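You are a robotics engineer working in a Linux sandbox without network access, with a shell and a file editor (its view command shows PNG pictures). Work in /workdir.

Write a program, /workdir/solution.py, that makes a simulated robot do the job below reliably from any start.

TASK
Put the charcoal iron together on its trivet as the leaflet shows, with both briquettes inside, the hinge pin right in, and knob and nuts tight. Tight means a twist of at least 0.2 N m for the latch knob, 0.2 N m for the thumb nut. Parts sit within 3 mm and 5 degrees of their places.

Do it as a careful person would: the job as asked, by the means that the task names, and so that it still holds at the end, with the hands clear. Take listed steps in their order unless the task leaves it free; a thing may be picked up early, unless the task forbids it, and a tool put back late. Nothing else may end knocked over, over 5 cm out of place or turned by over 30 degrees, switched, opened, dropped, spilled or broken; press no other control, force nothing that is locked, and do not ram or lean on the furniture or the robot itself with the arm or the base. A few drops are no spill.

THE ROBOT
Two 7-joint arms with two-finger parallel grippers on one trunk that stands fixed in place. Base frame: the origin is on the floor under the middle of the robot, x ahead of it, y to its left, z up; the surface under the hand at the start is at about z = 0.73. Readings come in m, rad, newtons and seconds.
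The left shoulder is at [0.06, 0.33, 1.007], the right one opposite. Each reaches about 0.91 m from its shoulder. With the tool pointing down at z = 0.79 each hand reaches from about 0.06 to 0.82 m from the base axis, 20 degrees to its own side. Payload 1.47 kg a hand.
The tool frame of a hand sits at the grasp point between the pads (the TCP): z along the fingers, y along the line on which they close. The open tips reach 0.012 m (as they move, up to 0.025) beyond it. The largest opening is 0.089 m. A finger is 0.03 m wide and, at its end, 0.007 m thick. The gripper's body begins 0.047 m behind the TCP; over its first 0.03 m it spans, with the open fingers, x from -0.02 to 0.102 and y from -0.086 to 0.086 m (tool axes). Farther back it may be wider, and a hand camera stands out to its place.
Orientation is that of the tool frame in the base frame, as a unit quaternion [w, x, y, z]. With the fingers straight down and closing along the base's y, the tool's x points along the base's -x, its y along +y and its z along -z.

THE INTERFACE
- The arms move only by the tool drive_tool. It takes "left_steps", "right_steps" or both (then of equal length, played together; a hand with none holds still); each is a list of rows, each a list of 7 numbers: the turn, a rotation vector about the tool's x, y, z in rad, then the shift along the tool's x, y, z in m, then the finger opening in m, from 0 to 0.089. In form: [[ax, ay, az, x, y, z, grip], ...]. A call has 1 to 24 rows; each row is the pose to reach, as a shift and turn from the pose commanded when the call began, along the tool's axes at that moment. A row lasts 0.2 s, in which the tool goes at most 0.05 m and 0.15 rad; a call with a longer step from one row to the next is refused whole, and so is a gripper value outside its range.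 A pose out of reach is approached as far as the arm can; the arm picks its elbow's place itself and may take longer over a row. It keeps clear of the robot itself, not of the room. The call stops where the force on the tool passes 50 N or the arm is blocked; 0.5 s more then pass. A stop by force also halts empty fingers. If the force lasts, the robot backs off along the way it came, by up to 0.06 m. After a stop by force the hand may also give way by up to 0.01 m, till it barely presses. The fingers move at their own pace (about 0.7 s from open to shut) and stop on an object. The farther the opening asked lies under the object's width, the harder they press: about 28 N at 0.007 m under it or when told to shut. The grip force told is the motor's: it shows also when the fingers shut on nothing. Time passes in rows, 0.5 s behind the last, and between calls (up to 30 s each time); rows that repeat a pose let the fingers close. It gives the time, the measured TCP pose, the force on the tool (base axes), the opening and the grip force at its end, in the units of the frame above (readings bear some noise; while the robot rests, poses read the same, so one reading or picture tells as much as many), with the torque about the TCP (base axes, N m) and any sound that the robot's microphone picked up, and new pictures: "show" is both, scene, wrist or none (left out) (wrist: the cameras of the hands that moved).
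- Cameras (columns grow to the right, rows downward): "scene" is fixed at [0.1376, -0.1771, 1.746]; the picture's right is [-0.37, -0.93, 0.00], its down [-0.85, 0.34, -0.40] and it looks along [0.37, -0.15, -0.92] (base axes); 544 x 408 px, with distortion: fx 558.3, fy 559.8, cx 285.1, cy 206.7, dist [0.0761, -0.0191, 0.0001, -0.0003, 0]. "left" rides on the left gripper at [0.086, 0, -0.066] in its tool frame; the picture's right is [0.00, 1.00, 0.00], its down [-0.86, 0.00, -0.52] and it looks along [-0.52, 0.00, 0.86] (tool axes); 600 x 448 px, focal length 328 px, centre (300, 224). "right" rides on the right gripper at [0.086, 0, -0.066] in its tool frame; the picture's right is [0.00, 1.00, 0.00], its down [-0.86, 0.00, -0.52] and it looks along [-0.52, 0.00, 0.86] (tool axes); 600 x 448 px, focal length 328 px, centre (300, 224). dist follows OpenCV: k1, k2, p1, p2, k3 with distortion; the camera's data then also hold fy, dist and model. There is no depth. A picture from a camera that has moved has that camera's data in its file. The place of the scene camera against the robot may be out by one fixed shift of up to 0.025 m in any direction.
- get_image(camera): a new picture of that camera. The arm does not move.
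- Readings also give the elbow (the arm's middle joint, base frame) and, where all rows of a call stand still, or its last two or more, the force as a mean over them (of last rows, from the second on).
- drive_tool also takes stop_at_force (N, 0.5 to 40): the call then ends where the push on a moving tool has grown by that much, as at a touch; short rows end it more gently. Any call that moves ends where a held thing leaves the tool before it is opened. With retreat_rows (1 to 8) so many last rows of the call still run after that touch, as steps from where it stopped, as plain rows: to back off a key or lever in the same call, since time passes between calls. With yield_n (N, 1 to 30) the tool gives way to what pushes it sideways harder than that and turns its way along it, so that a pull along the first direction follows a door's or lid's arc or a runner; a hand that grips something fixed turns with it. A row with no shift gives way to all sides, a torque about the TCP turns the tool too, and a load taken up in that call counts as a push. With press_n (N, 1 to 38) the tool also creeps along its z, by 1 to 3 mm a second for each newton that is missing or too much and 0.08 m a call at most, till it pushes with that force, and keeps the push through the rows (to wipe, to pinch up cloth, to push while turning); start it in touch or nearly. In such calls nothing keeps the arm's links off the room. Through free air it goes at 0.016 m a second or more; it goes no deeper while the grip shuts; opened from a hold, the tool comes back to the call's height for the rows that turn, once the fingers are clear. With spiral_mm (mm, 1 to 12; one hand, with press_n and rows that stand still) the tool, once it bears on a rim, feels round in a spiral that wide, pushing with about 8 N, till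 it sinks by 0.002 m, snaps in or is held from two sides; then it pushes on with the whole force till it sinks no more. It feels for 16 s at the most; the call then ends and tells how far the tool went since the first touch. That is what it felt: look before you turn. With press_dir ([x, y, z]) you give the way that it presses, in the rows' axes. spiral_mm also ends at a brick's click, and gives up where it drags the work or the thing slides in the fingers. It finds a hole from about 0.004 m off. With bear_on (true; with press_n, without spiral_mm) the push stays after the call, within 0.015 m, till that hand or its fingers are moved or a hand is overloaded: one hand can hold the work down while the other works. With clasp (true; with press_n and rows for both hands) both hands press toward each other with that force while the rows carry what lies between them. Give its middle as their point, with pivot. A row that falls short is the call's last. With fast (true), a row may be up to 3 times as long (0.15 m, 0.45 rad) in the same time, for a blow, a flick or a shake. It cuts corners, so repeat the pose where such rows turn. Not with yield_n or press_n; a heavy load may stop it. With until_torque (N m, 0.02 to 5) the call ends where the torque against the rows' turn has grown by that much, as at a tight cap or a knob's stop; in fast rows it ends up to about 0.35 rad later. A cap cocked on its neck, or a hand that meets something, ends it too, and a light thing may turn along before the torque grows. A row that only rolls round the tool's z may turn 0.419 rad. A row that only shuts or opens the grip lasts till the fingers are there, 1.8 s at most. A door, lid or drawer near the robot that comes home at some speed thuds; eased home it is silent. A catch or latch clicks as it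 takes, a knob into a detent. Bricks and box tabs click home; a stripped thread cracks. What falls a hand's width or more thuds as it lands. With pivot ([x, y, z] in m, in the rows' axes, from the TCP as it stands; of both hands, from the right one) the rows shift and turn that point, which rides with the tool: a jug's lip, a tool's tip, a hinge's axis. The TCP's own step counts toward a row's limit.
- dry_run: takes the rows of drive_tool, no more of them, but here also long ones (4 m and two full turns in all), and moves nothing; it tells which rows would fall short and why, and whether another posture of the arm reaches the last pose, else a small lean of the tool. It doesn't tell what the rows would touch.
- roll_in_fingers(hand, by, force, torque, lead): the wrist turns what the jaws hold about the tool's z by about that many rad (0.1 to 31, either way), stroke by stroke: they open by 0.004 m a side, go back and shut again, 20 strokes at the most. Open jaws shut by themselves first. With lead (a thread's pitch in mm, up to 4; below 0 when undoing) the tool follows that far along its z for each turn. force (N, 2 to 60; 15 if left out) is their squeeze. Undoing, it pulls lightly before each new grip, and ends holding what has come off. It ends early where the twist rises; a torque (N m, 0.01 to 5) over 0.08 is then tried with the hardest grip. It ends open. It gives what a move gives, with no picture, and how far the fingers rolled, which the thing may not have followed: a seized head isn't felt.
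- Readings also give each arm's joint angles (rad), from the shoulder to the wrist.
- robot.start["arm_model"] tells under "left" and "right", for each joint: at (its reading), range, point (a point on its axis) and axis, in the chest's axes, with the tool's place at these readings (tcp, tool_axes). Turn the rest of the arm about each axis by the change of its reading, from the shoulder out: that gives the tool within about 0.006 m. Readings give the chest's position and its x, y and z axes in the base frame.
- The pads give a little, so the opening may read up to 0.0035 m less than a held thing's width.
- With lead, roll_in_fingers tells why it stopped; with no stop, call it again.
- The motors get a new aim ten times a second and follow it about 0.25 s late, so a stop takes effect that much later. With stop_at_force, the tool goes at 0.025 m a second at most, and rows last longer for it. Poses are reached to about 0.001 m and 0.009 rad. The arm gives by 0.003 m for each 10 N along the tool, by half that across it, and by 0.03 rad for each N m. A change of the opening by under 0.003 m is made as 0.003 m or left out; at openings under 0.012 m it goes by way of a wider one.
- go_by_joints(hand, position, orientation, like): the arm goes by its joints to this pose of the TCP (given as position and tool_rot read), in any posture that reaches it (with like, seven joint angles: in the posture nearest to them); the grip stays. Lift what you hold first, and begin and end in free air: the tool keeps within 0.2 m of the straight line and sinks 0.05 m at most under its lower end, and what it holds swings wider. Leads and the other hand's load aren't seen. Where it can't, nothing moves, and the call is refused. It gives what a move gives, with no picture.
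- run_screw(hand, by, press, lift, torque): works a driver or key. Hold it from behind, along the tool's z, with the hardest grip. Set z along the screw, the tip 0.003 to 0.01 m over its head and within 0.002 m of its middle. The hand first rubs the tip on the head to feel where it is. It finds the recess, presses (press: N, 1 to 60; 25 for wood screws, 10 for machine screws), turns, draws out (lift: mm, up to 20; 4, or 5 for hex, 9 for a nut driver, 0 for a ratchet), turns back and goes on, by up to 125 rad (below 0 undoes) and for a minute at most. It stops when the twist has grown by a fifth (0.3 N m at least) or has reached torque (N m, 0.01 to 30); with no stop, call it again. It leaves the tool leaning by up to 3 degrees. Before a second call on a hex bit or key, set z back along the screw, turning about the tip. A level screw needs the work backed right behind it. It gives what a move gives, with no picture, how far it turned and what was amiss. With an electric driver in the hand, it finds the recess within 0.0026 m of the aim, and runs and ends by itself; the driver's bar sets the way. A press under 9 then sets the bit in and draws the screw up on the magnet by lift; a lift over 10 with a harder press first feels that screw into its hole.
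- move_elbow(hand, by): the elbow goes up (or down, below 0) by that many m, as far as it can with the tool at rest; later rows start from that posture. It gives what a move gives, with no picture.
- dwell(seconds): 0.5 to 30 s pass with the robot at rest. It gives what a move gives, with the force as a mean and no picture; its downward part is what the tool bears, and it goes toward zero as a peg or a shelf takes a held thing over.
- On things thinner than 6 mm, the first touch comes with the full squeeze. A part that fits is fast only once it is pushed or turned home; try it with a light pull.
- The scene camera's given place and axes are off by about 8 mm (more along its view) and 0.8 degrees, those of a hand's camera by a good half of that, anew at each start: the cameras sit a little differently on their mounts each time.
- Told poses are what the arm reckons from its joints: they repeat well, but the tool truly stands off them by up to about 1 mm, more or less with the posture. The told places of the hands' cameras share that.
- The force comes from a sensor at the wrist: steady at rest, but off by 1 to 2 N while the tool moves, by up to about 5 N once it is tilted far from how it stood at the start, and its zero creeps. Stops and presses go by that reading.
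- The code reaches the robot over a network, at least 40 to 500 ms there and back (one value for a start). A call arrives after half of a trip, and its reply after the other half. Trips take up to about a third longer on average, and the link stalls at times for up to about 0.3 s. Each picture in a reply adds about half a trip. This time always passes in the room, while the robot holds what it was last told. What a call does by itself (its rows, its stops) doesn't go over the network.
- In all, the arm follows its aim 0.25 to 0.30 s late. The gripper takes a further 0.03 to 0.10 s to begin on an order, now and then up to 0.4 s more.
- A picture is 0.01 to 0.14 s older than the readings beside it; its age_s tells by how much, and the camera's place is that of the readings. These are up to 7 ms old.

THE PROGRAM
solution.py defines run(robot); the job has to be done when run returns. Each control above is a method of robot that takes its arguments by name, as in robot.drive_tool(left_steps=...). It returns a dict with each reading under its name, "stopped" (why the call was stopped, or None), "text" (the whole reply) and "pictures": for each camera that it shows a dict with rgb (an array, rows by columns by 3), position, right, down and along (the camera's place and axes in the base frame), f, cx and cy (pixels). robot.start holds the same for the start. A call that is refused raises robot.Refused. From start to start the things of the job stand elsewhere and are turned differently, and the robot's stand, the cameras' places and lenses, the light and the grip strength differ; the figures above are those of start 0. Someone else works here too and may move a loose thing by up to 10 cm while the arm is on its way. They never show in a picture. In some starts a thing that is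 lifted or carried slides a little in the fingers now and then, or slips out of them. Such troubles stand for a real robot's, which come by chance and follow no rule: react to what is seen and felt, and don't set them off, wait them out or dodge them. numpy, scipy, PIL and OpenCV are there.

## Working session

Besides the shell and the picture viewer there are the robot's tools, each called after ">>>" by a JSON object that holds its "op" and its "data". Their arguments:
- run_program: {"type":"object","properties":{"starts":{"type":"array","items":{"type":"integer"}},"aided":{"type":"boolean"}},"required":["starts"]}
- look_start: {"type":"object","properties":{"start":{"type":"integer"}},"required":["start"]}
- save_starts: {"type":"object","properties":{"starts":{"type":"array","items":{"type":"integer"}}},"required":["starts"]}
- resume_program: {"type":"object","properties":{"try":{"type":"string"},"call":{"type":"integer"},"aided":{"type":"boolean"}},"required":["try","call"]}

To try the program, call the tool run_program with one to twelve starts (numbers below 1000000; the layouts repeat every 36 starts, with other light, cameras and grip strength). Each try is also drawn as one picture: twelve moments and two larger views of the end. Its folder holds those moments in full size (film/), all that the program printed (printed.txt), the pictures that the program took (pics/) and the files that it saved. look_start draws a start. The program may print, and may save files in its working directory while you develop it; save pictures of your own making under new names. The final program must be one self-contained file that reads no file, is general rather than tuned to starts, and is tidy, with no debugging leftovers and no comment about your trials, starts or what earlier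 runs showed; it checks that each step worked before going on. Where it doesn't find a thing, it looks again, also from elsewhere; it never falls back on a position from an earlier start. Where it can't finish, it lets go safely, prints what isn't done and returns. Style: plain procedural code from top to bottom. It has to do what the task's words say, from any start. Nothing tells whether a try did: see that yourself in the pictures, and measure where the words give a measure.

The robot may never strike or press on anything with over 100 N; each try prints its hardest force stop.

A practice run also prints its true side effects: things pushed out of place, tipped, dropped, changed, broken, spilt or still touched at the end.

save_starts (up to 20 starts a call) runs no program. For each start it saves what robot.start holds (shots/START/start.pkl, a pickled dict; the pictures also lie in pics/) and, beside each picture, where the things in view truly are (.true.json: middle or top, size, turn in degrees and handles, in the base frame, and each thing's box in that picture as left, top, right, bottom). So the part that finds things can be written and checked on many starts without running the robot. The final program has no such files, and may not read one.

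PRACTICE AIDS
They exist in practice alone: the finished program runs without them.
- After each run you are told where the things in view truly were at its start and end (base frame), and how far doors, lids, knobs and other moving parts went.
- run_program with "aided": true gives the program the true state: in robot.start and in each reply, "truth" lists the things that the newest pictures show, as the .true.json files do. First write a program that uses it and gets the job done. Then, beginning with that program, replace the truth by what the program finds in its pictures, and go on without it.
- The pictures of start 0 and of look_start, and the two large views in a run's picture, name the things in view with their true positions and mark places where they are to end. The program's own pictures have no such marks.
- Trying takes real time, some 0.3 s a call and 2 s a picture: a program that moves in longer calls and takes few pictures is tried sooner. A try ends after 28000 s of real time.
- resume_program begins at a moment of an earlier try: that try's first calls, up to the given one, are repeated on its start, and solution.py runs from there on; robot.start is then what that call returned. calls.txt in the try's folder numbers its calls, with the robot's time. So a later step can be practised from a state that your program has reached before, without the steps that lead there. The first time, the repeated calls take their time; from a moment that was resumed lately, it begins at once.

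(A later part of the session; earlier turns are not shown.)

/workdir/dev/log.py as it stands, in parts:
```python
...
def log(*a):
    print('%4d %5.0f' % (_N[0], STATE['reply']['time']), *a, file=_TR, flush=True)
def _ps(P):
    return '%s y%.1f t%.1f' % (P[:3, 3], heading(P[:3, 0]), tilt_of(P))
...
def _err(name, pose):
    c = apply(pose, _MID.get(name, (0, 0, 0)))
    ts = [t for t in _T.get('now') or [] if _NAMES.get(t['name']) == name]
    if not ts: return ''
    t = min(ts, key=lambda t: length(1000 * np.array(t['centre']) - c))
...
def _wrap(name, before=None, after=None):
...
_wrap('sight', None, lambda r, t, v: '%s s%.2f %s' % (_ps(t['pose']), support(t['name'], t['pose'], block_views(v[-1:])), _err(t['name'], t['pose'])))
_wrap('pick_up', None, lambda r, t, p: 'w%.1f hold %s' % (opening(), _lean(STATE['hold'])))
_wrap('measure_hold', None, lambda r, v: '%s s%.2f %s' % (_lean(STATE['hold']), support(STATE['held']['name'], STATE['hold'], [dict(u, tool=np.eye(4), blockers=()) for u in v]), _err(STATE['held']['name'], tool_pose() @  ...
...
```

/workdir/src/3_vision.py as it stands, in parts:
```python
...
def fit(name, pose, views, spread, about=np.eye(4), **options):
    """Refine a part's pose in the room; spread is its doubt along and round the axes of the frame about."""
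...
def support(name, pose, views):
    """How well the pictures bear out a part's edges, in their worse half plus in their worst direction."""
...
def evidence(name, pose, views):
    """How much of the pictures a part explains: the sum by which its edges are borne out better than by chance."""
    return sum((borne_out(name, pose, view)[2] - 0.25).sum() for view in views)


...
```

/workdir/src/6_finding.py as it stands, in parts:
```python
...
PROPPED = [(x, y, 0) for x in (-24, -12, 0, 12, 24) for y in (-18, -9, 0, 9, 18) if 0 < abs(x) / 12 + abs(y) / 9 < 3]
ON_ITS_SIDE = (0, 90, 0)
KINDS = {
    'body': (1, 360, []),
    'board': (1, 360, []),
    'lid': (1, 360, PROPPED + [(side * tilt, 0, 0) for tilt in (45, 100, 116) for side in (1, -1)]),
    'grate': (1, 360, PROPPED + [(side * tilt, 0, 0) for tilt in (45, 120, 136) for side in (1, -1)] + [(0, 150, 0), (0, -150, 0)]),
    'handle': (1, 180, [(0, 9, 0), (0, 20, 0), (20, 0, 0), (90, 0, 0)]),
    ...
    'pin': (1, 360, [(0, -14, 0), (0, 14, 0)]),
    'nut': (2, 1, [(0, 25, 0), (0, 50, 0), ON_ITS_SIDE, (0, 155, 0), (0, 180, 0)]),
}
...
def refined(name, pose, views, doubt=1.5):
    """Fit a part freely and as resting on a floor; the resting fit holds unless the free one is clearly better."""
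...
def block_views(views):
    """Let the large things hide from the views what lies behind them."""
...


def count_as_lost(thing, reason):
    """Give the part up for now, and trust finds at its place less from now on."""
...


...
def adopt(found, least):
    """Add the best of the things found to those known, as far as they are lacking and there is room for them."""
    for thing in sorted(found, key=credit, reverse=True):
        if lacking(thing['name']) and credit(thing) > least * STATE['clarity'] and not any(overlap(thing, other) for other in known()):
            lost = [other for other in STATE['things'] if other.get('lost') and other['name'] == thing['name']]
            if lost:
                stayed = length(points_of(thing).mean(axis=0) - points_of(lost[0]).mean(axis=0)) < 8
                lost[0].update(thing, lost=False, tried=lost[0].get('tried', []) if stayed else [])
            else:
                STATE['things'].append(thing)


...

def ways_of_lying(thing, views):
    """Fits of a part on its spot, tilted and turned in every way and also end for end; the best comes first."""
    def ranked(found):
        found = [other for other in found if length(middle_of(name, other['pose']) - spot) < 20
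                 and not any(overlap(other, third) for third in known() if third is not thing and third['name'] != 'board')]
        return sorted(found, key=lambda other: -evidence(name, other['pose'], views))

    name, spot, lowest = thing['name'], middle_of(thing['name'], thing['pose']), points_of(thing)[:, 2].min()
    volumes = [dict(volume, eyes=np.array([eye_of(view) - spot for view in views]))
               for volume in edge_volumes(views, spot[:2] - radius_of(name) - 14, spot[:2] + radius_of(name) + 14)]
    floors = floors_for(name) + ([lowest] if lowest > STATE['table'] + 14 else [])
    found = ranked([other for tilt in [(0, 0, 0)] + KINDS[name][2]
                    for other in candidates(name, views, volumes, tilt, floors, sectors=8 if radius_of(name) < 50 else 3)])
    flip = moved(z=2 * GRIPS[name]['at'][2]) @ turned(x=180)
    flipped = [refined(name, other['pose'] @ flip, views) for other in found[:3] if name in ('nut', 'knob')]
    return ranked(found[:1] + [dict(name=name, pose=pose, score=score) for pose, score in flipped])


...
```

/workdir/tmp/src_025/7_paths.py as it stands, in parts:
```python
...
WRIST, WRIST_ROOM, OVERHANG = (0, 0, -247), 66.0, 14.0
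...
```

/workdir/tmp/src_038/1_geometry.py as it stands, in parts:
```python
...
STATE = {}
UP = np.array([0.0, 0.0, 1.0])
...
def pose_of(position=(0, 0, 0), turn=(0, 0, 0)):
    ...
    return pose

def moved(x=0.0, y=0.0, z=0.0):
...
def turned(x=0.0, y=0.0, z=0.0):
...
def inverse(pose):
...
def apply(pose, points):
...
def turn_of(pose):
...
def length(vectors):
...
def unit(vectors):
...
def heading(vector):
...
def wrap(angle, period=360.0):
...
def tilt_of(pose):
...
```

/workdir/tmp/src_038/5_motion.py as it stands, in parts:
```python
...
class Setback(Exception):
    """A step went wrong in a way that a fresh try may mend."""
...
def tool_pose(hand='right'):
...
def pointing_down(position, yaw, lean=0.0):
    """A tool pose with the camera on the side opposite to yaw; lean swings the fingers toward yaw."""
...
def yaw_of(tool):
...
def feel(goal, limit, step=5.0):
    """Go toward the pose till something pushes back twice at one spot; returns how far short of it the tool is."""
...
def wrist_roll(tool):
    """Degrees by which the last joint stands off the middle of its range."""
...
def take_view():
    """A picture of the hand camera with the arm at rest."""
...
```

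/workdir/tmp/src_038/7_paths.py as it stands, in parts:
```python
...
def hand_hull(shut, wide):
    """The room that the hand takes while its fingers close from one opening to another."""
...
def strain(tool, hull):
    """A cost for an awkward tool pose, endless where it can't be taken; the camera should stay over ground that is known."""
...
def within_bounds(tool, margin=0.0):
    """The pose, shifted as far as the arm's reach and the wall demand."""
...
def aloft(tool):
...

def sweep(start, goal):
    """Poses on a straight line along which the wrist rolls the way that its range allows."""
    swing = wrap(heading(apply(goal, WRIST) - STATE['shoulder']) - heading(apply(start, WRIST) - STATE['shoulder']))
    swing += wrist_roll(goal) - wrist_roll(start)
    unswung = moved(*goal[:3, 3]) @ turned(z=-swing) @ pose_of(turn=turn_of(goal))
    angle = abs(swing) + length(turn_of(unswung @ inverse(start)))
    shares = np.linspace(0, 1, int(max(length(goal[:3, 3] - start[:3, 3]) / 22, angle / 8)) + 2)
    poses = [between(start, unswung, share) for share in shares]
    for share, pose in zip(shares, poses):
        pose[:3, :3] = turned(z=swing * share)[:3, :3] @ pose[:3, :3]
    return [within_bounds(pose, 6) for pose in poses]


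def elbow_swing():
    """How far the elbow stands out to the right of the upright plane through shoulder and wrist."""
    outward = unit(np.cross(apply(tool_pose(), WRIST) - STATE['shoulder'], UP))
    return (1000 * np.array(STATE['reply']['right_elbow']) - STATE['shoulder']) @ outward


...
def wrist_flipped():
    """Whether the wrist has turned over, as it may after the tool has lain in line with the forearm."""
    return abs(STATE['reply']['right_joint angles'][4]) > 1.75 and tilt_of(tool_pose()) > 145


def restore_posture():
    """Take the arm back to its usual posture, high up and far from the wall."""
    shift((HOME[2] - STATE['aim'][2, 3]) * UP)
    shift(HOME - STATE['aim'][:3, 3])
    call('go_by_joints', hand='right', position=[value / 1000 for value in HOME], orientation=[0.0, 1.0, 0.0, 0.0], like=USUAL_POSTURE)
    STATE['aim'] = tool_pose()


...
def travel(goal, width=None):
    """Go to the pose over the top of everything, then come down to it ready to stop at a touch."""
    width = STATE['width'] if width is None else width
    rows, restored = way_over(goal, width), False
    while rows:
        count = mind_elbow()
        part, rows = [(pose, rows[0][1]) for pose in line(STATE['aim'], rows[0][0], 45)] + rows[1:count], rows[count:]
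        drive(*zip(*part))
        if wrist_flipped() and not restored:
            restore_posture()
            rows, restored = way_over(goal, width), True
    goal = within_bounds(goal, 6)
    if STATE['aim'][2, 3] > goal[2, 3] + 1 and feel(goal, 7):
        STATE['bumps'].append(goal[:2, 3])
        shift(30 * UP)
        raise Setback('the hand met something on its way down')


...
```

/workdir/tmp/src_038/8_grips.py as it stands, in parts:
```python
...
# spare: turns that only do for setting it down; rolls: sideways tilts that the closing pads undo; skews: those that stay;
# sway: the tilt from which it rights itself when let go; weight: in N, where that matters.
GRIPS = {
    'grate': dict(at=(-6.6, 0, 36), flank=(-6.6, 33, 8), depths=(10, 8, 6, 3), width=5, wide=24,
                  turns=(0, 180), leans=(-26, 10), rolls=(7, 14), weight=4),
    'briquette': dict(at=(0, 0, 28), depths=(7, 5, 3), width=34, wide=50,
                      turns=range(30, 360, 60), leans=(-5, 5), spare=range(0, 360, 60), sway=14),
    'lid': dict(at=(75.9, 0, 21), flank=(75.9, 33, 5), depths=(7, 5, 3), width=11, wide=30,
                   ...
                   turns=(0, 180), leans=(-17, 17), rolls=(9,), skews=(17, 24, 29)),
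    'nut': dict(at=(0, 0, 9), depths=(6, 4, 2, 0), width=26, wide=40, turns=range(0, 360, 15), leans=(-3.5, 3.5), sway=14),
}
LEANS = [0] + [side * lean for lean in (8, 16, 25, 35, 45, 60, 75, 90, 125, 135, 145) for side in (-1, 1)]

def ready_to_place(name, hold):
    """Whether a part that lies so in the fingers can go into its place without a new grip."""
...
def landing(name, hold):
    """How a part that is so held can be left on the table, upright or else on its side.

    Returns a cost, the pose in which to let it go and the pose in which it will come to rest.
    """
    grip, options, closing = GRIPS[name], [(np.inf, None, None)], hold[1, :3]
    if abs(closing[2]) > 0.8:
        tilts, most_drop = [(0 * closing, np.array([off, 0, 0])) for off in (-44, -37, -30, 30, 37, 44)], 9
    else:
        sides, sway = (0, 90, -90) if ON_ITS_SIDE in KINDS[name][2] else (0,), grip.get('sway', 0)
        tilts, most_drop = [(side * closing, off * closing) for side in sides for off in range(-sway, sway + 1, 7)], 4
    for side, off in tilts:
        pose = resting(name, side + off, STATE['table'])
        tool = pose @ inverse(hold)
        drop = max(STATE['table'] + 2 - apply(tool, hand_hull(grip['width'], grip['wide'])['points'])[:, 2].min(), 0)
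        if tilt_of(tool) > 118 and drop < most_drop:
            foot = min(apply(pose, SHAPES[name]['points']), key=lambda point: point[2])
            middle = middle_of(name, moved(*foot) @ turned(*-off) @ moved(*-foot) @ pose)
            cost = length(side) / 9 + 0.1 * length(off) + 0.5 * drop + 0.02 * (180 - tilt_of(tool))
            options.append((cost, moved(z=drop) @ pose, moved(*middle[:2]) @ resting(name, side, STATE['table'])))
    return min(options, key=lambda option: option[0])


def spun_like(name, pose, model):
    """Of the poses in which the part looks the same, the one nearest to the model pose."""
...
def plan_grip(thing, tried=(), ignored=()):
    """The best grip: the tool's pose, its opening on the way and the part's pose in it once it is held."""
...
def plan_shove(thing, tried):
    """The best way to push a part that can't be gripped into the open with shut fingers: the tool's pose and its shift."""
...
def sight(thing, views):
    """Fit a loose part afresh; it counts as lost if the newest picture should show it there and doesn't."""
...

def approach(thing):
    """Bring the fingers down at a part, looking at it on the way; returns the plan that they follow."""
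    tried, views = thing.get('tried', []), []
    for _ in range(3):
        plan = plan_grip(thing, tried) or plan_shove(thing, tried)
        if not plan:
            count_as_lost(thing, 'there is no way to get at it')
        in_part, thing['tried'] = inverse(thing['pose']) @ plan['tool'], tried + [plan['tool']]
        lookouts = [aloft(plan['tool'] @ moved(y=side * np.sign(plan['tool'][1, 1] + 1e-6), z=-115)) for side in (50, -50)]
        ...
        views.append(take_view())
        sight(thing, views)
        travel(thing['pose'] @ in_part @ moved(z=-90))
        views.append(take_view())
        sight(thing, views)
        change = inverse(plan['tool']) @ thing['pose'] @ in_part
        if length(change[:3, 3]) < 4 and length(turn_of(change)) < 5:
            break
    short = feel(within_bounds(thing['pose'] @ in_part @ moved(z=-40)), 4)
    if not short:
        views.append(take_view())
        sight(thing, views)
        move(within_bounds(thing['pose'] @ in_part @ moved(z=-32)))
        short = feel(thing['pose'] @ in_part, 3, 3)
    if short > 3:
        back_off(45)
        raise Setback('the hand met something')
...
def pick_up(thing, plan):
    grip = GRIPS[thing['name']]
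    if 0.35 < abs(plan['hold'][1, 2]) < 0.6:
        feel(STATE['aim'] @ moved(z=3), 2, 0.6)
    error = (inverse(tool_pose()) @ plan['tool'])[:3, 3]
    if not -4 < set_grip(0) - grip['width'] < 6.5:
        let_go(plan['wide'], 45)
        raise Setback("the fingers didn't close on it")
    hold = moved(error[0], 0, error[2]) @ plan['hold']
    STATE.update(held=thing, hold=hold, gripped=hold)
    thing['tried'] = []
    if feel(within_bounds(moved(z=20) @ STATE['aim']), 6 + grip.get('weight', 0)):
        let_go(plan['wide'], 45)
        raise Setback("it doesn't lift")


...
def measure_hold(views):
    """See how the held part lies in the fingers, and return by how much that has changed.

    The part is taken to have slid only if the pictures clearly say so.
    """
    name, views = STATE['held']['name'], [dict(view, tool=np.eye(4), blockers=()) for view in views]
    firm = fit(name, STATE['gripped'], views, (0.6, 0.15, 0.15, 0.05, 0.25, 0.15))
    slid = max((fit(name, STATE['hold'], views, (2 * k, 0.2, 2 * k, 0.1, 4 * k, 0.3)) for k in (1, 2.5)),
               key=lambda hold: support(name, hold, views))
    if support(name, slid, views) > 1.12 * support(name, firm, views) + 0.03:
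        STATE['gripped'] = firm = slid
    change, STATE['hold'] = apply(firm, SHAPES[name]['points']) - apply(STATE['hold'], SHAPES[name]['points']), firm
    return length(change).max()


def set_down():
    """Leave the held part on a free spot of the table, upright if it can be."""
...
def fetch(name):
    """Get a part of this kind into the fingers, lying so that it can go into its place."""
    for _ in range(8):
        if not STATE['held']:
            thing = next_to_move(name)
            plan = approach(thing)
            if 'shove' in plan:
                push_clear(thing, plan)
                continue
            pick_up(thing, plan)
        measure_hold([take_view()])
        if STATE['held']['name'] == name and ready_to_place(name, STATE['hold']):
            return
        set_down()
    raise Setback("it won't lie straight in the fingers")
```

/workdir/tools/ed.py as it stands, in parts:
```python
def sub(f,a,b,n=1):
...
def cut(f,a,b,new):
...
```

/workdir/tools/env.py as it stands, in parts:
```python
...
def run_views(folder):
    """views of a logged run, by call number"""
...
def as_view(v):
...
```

```bash
cd /workdir && python3 - <<'E'
exec(open('tools/ed.py').read())
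# --- sweep through upright
cut('src/7_paths.py', "def sweep(start, goal):", "def elbow_swing", '''def sweep(start, goal):
    """Poses on a straight line along which the tool's axis takes the shortest way and the wrist rolls the way that its range allows."""
    leans = [unit(np.cross(tool[:3, 2], UP)) * (180 - tilt_of(tool)) for tool in (start, goal)]
    first, last = (yaw_of(turned(*-lean) @ tool) for lean, tool in zip(leans, (start, goal)))
    swing = wrap(heading(apply(goal, WRIST) - STATE['shoulder']) - heading(apply(start, WRIST) - STATE['shoulder']))
    swing += wrist_roll(goal) - wrist_roll(start)
    swing += wrap(last - first - swing)
    way, change = goal[:3, 3] - start[:3, 3], leans[1] - leans[0]
    shares = np.linspace(0, 1, int(max(length(way) / 22, np.hypot(swing, length(change)) / 7)) + 2)
    return [within_bounds(pose_of(start[:3, 3] + share * way, leans[0] + share * change) @ pointing_down((0, 0, 0), first + share * swing), 6)
            for share in shares]


''')
sub('src/7_paths.py', "    return abs(STATE['reply']['right_joint angles'][4]) > 1.75 and tilt_of(tool_pose()) > 145\n",
    "    return abs(STATE['reply']['right_joint angles'][4]) > 1.75 and tilt_of(tool_pose()) > 145\n")
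sub('src/7_paths.py', "        if wrist_flipped() and not restored:", "        if wrist_flipped() and not STATE['held'] and not restored:")
sub('src/7_paths.py', '"""Take the arm back to its usual posture, high up and far from the wall."""', '"""Take the arm with its empty hand back to its usual posture, high up and far from the wall."""')
sub('src/8_grips.py', "        if STATE['held']['name'] == name and ready_to_place(name, STATE['hold']):", "        if STATE['held']['name'] == name and ready_to_place(name, STATE['hold']) and not wrist_flipped():")
# --- upside-down nut may be moved as it lies
sub('src/6_finding.py', "ON_ITS_SIDE = (0, 90, 0)\n", "ON_ITS_SIDE, ON_ITS_HEAD = (0, 90, 0), (0, 180, 0)\n")
sub('src/6_finding.py', "(0, 155, 0), (0, 180, 0)]", "(0, 155, 0), ON_ITS_HEAD]")
sub('src/8_grips.py', "LEANS = [0] + [side * lean for lean in (8, 16, 25, 35, 45, 60, 75, 90, 125, 135, 145) for side in (-1, 1)]",
    "LEANS = [0, 180] + [side * lean for lean in (8, 16, 25, 35, 45, 60, 75, 90, 125, 135, 145, 162) for side in (-1, 1)]")
sub('src/8_grips.py', '''        sides, sway = (0, 90, -90) if ON_ITS_SIDE in KINDS[name][2] else (0,), grip.get('sway', 0)
''', '''        sides, sway = [0] + [90, -90] * (ON_ITS_SIDE in KINDS[name][2]) + [180] * (ON_ITS_HEAD in KINDS[name][2]), grip.get('sway', 0)
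''')
sub('src/8_grips.py', "upright or else on its side.", "upright or else on its side or its head.")
# --- reconsider
sub('src/6_finding.py', "lost[0].update(thing, lost=False, tried", "lost[0].update(thing, lost=False, upset=True, tried")
sub('src/8_grips.py', "    thing['tried'] = []\n", "    thing.update(tried=[], upset=True)\n")
cut('src/8_grips.py', "def approach(thing):", "    short = feel(within_bounds", '''def reconsider(thing, views):
    """Unless the part plainly stands as at first, try every way in which it may lie; it counts as lost if none fits."""
    name, views = thing['name'], block_views(views)
    score = support(name, thing['pose'], views)
    if thing.get('upset') or tilt_of(thing['pose']) > 1 or score < 0.5 * STATE['clarity']:
        for rival in ways_of_lying(thing, views)[:1]:
            if evidence(name, rival['pose'], views) > 1.06 * max(evidence(name, thing['pose'], views), 0) + 4:
                thing['pose'], score = spun_like(name, rival['pose'], thing['pose']), rival['score']
        if score < GRIPS[name].get('plain', 0.25) * STATE['clarity']:
            count_as_lost(thing, 'what lies there is something else')


def approach(thing):
    """Bring the fingers down at a part, looking at it on the way; returns the plan that they follow."""
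    tried, views = thing.get('tried', []), []
    for leeway in (4, 4, 7, 10):
        plan = plan_grip(thing, tried) or plan_shove(thing, tried)
        if not plan:
            count_as_lost(thing, 'there is no way to get at it')
        in_part, thing['tried'] = inverse(thing['pose']) @ plan['tool'], tried + [plan['tool']]
        lookouts = [aloft(plan['tool'] @ moved(y=side * np.sign(plan['tool'][1, 1] + 1e-6), z=-115)) for side in (50, -50)]
        travel(min(lookouts, key=lambda pose: round(strain(pose, hand_hull(0, plan['wide'])) / 2, 0)), plan['wide'])
        views.append(take_view())
        sight(thing, views)
        travel(thing['pose'] @ in_part @ moved(z=-90))
        views.append(take_view())
        sight(thing, views)
        reconsider(thing, views[-4:])
        change = inverse(plan['tool']) @ thing['pose'] @ in_part
        if length(change[:3, 3]) < leeway and length(turn_of(change)) < leeway + 1:
            break
    else:
        raise Setback("it can't be made out")
''')
sub('src/8_grips.py', "# sway: the tilt from which it rights itself when let go; weight: in N, where that matters.",
    "# sway: the tilt from which it rights itself when let go; weight: in N, where that matters;\n# plain: the support that it shows from close by, where other things may look like it.")
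sub('src/8_grips.py', "rolls=(7, 14), weight=4)", "rolls=(7, 14), weight=4, plain=0.4)")
sub('src/8_grips.py', "leans=(-3.5, 3.5), sway=14),\n}", "leans=(-3.5, 3.5), sway=14, plain=0.52),\n}")
E
cat > tmp/t2.py <<'E'
exec(open('tools/env.py').read())
STATE.update(shoulder=np.array([60,-330,1007.]), side=-700, width=40, reply={'right_grip_width': .04})
for a, b in ((pointing_down((495,-105,850), 330, -30), pointing_down((401,5,850), 150, -55)), (pointing_down((400,-300,900), 180, 0), pointing_down((500,-200,900), 330, 10) @ turned(x=20))):
    ps = sweep(a, b)
    print(len(ps), np.abs(ps[0]-a).max().round(4), np.abs(ps[-1]-b).max().round(4), max(length(turn_of(q @ inverse(p))) for p, q in zip(ps, ps[1:])).round(1), [(round(180-tilt_of(p)), round(wrist_roll(p))) for p in ps[::3]])
# held-view flip margin for nuts
for run in sorted(glob.glob('runs/03[3578]_start*')):
    V = run_views(os.path.basename(run)); out = []
    for k, v in V.items():
        if v['held'] == 'nut' and v['stack'][-2] == 'fetch' and v['truth'] and v['file']:
            w = [dict(as_view(v), tool=np.eye(4), blockers=())]
            P = v['tool'] @ v['hold']
            t = min((t for t in v['truth'] if t['name'] == 'thumb nut'), key=lambda t: length(1000*np.array(t['centre']) - P[:3,3]), default=None)
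            if not t: continue
            f = lambda h: evidence('nut', fit('nut', h, w, (2, .2, 2, .1, 4, .3)), w)
            out.append('%s%.0f/%.0f' % ('WRONG' if abs(tilt_of(P) - t['tilt']) > 60 else '', f(v['hold']), f(v['hold'] @ moved(z=18) @ turned(x=180))))
    if out: print(run[5:], *out)
E
timeout 500 python3 tmp/t2.py
```

```text
30 0.0 0.0 6.9 [(30, 133), (21, 112), (12, 88), (4, 63), (5, 39), (14, 14), (23, -13), (32, -40), (40, -66), (49, -88)]
23 0.0 0.0 6.8 [(0, -5), (3, 11), (6, 28), (9, 45), (12, 62), (15, 79), (18, 96), (21, 114)]
033_start10 54/29 45/17 59/32 52/27 24/4 57/30
033_start2 50/28 34/8 42/10 44/13 44/13 48/15 42/12 42/12 42/10 41/11 44/15 41/12
033_start5 40/20 51/30
033_start9 57/36 57/40 58/38 56/35
035_start38 50/32 49/32
035_start41 31/11 42/21
037_start44 56/38 47/26 62/42
038_start36 54/35 53/33
038_start4 57/38 WRONG34/52 WRONG36/65 WRONG32/58 58/37 WRONG38/58 WRONG37/65 WRONG42/68 WRONG38/63 WRONG42/68 WRONG41/74 WRONG41/70 WRONG32/53 WRONG31/54 WRONG42/71
038_start43 61/42 53/31 WRONG41/66 WRONG36/64 WRONG32/55 WRONG32/59 WRONG46/64 WRONG41/70 WRONG28/56 WRONG48/79 WRONG35/60 WRONG39/63 WRONG48/74 WRONG34/61 WRONG35/60 WRONG46/73
038_start46 57/37 57/37
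```

```bash
cd /workdir && python3 - <<'E'
exec(open('tools/ed.py').read())
sub('src/6_finding.py', '''    flip = moved(z=2 * GRIPS[name]['at'][2]) @ turned(x=180)
    flipped = [refined(name, other['pose'] @ flip, views) for other in found[:3] if name in ('nut', 'knob')]
''', '''    flipped = [refined(name, end_for_end(name, other['pose']), views) for other in found[:3] if name in ('nut', 'knob')]
''')
sub('src/6_finding.py', "def ways_of_lying(", '''def end_for_end(name, pose):
    return pose @ moved(z=2 * GRIPS[name]['at'][2]) @ turned(x=180)


def ways_of_lying(''')
sub('src/8_grips.py', '''        STATE['gripped'] = firm = slid
''', '''        STATE['gripped'] = firm = slid
    if name == 'nut':
        flipped = fit(name, end_for_end(name, firm), views, (2, 0.2, 2, 0.1, 4, 0.3))
        if evidence(name, flipped, views) > evidence(name, firm, views) + 12:
            STATE['gripped'] = firm = flipped
''')
sub('src/8_grips.py', "The part is taken to have slid only if the pictures clearly say so.", "The part is taken to have slid, or a nut to be upside down, only if the pictures clearly say so.")
sub('dev/log.py', "_wrap('pick_up'", "_wrap('reconsider', None, lambda r, t, v: t.get('upset') and '%s s%.2f %s' % (_ps(t['pose']), support(t['name'], t['pose'], block_views(v)), _err(t['name'], t['pose'])))\n_wrap('pick_up'")
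E
cat > tmp/t3.py <<'E'
exec(open('tools/env.py').read())
V = run_views('038_start46')
seen = {}
for k, v in V.items():
    if k > 1110:
        for t in v['truth'] or []:
            if t['name'] == 'thumb nut': seen.setdefault((tuple(np.round(t['centre'], 2)), t['tilt'] // 10 * 10), []).append(k)
for s in seen: print([float(x) for x in s[0]], s[1], seen[s][:8])
E
python3 tmp/t3.py; awk '$1>=1117 && $1<=1122' runs/038_start46/moves.txt | cut -c1-260; sed -n '/==== 9/,/==== 10/p' runs/038_start46/trace.txt | grep -e search -e DROP | cut -c1-170
```

```text
[0.33, -0.47, 0.74] 0 [1111, 1113]
[0.37, -0.56, 0.74] 0 [1111, 1113, 1118, 1123, 1125, 1127, 1130, 1133]
[0.33, -0.47, 0.76] 0 [1118]
[0.15, 0.13, 0.05] 0 [1123, 1125, 1127, 1130, 1133, 1135, 1137, 1139]
[0.37, -0.56, 0.76] 0 [1146]
[0.46, -0.31, 0.94] 0 [1149]
[0.36, -0.25, 0.94] 0 [1151]
[0.41, -0.28, 0.94] 0 [1154]
[0.41, -0.28, 0.91] 0 [1223, 1226, 1230, 1233, 1235, 1237, 1239, 1241]
1117 1814.4 fetch/pick_up/pick_up/feel/move 6 [ 326.8 -467.8  776.3] y158.7 t0.4 F [ 0.4 -0.7 -1. ] T [0.07, 0.01, 0.02] w25.5 28.1 el-15/381 j-47,-8,21,163,6,24,-10 
1118 1815.2 fetch/take_view 1 [ 326.7 -467.7  776.1] y158.7 t0.4 F [ 0.5 -0.6 -0.7] T [0.06, 0.02, 0.02] w25.5 27.6 el-15/381 j-47,-8,21,163,6,24,-10 
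1119 1818.0 screw_on/find_hole/hover/travel 10 [ 367.5 -419.   956.3] y183.4 t0.4 F [ 0.3 -0.2 -0.1] T [-0.01, -0.01, 0.03] w30.8 0.1 el-52/450 j-36,-30,18,145,10,64,-28 heard: thud
1120 1819.6 screw_on/find_hole/hover/travel 3 [ 367.2 -419.4  956.3] y183.4 t0.4 F [ 0.3 -0.5  0. ] T [0.03, -0.02, 0.03] w0.0 23.1 el-52/450 j-36,-30,18,145,10,64,-28 heard: thud
1121 1821.2 fetch/next_to_move/search/scan/look_from/travel 5 [ 349.7 -500.8  983.2] y179.8 t12.3 F [ 0.2 -0.4 -0.5] T [-0.01, -0.04, 0.06] w88.9 0.0 el-16/462 j-41,-36,5,149,12,58,-42 
1122 1822.8 fetch/next_to_move/search/scan/look_from/travel/feel/move 5 [ 350.  -499.8  967.7] y179.8 t12.2 F [ 0.4  0.  -0.3] T [-0.07, -0.03, 0.04] w88.9 0.2 el-15/458 j-40,-35,5,151,13,55,-42 
1118  1815 DROP nut [ 351.7 -437.   899.5] y9.2 t0.4
1120  1820 search for nut
1135  1839 search -> nut [ 376.4 -233.3  745.5] y-5.5 t89.8 s0.33 err [ 10.4 329.    0.5] dy0.5 truetilt 0 lacking: 
```

```bash
cd /workdir && ls && wc -l src/*.py && cat tools/st.sh
```

```text
dev
pics
runs
shots
solution.py
src
start0
tmp
tools
  135 src/1_geometry.py
   81 src/2_shapes.py
  203 src/3_vision.py
   82 src/4_search.py
  147 src/5_motion.py
  212 src/6_finding.py
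  250 src/7_paths.py
  331 src/8_grips.py
  256 src/9_job.py
 1697 total
export OMP_NUM_THREADS=1 OPENBLAS_NUM_THREADS=1; (python3 tools/stock.py 0 1 2 3 4 5 > tmp/o1 2>&1 & python3 tools/stock.py 6 7 8 9 10 11 > tmp/o2 2>&1; wait); cat tmp/o1 tmp/o2
```

```bash
cd /workdir && (timeout 560 sh tools/st.sh 2>&1 | tail -40)
```

```text
0 14 tab 729.0 side -360 53s bod 0.94 gra 0.89 han 0.73 nut 0.98 nut 0.95 pil 0.84 bri 0.80 bri 0.79 pil 0.78 kno 0.74 pin 0.53 lid 0.51
1 14 tab 729.4 side -360 45s bod 1.01 gra 0.98 han 0.87 nut 0.95 nut 0.95 pil 0.95 kno 0.90 pil 0.88 bri 0.85 bri 0.77 pin 0.70 lid 0.56
2 14 tab 728.6 side -360 46s bod 1.00 gra 0.96 han 0.89 pil 1.01 nut 0.92 nut 0.92 pil 0.89 bri 0.88 bri 0.81 kno 0.78 pin 0.71 lid 0.57
3 14 tab 728.5 side -361 24s bod 1.17 gra 1.15 han 0.89 lid 0.65 nut 1.09 pil 1.05 nut 1.02 pil 1.02 bri 0.95 bri 0.94 kno 0.93 pin 0.70
4 14 tab 728.7 side -361 23s bod 1.07 gra 1.10 han 0.97 lid 0.66 nut 1.10 pil 1.07 pil 1.03 nut 1.03 bri 0.98 bri 0.96 pin 0.76 kno 0.68/t8(9)
5 14 tab 729.1 side -361 22s bod 1.10 han 0.98 gra 0.98 lid 0.62 pil 1.18 pil 1.12 nut 1.06 nut 1.04 bri 0.92 pin 0.92 bri 0.92 kno 0.91
6 14 tab 729.0 side -360 31s bod 1.12 gra 1.06 han 0.93 lid 0.70 pil 1.08 pil 1.04 nut 0.89 bri 0.88 bri 0.87 kno 0.85 pin 0.69 nut 0.95/t53(49)
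7 14 tab 729.6 side -360 23s bod 1.05 gra 1.07 han 0.89 lid 0.65 pil 1.05 pil 1.02 bri 0.97 bri 0.90 kno 0.88 pin 0.80 nut 0.78 nut 0.76
8 14 tab 728.5 side -360 45s bod 1.05 gra 0.99 han 0.90 nut 1.16/t15(14) nut 1.13 pil 1.05 pil 0.97 bri 0.86 bri 0.84 kno 0.83 pin 0.67 lid 0.56
9 14 tab 728.5 side -362 47s bod 0.89 gra 0.98 han 0.84 nut 0.93 nut 0.90 pil 0.86 bri 0.82 bri 0.81 pil 0.79 pin 0.61 kno 0.60 lid 0.49
10 14 tab 728.5 side -362 23s bod 0.94 gra 1.00 han 0.82 lid 0.58 nut 1.43 bri 0.91 pil 0.87 bri 0.87 pil 0.80 nut 0.79 pin 0.71 kno 0.65
11 14 tab 728.9 side -361 45s bod 0.70 gra 0.73 han 0.54 pil 0.90 pil 0.78 nut 0.78/t11(0) nut 0.73 bri 0.71 kno 0.68 bri 0.64 pin 0.55 lid 0.39
```

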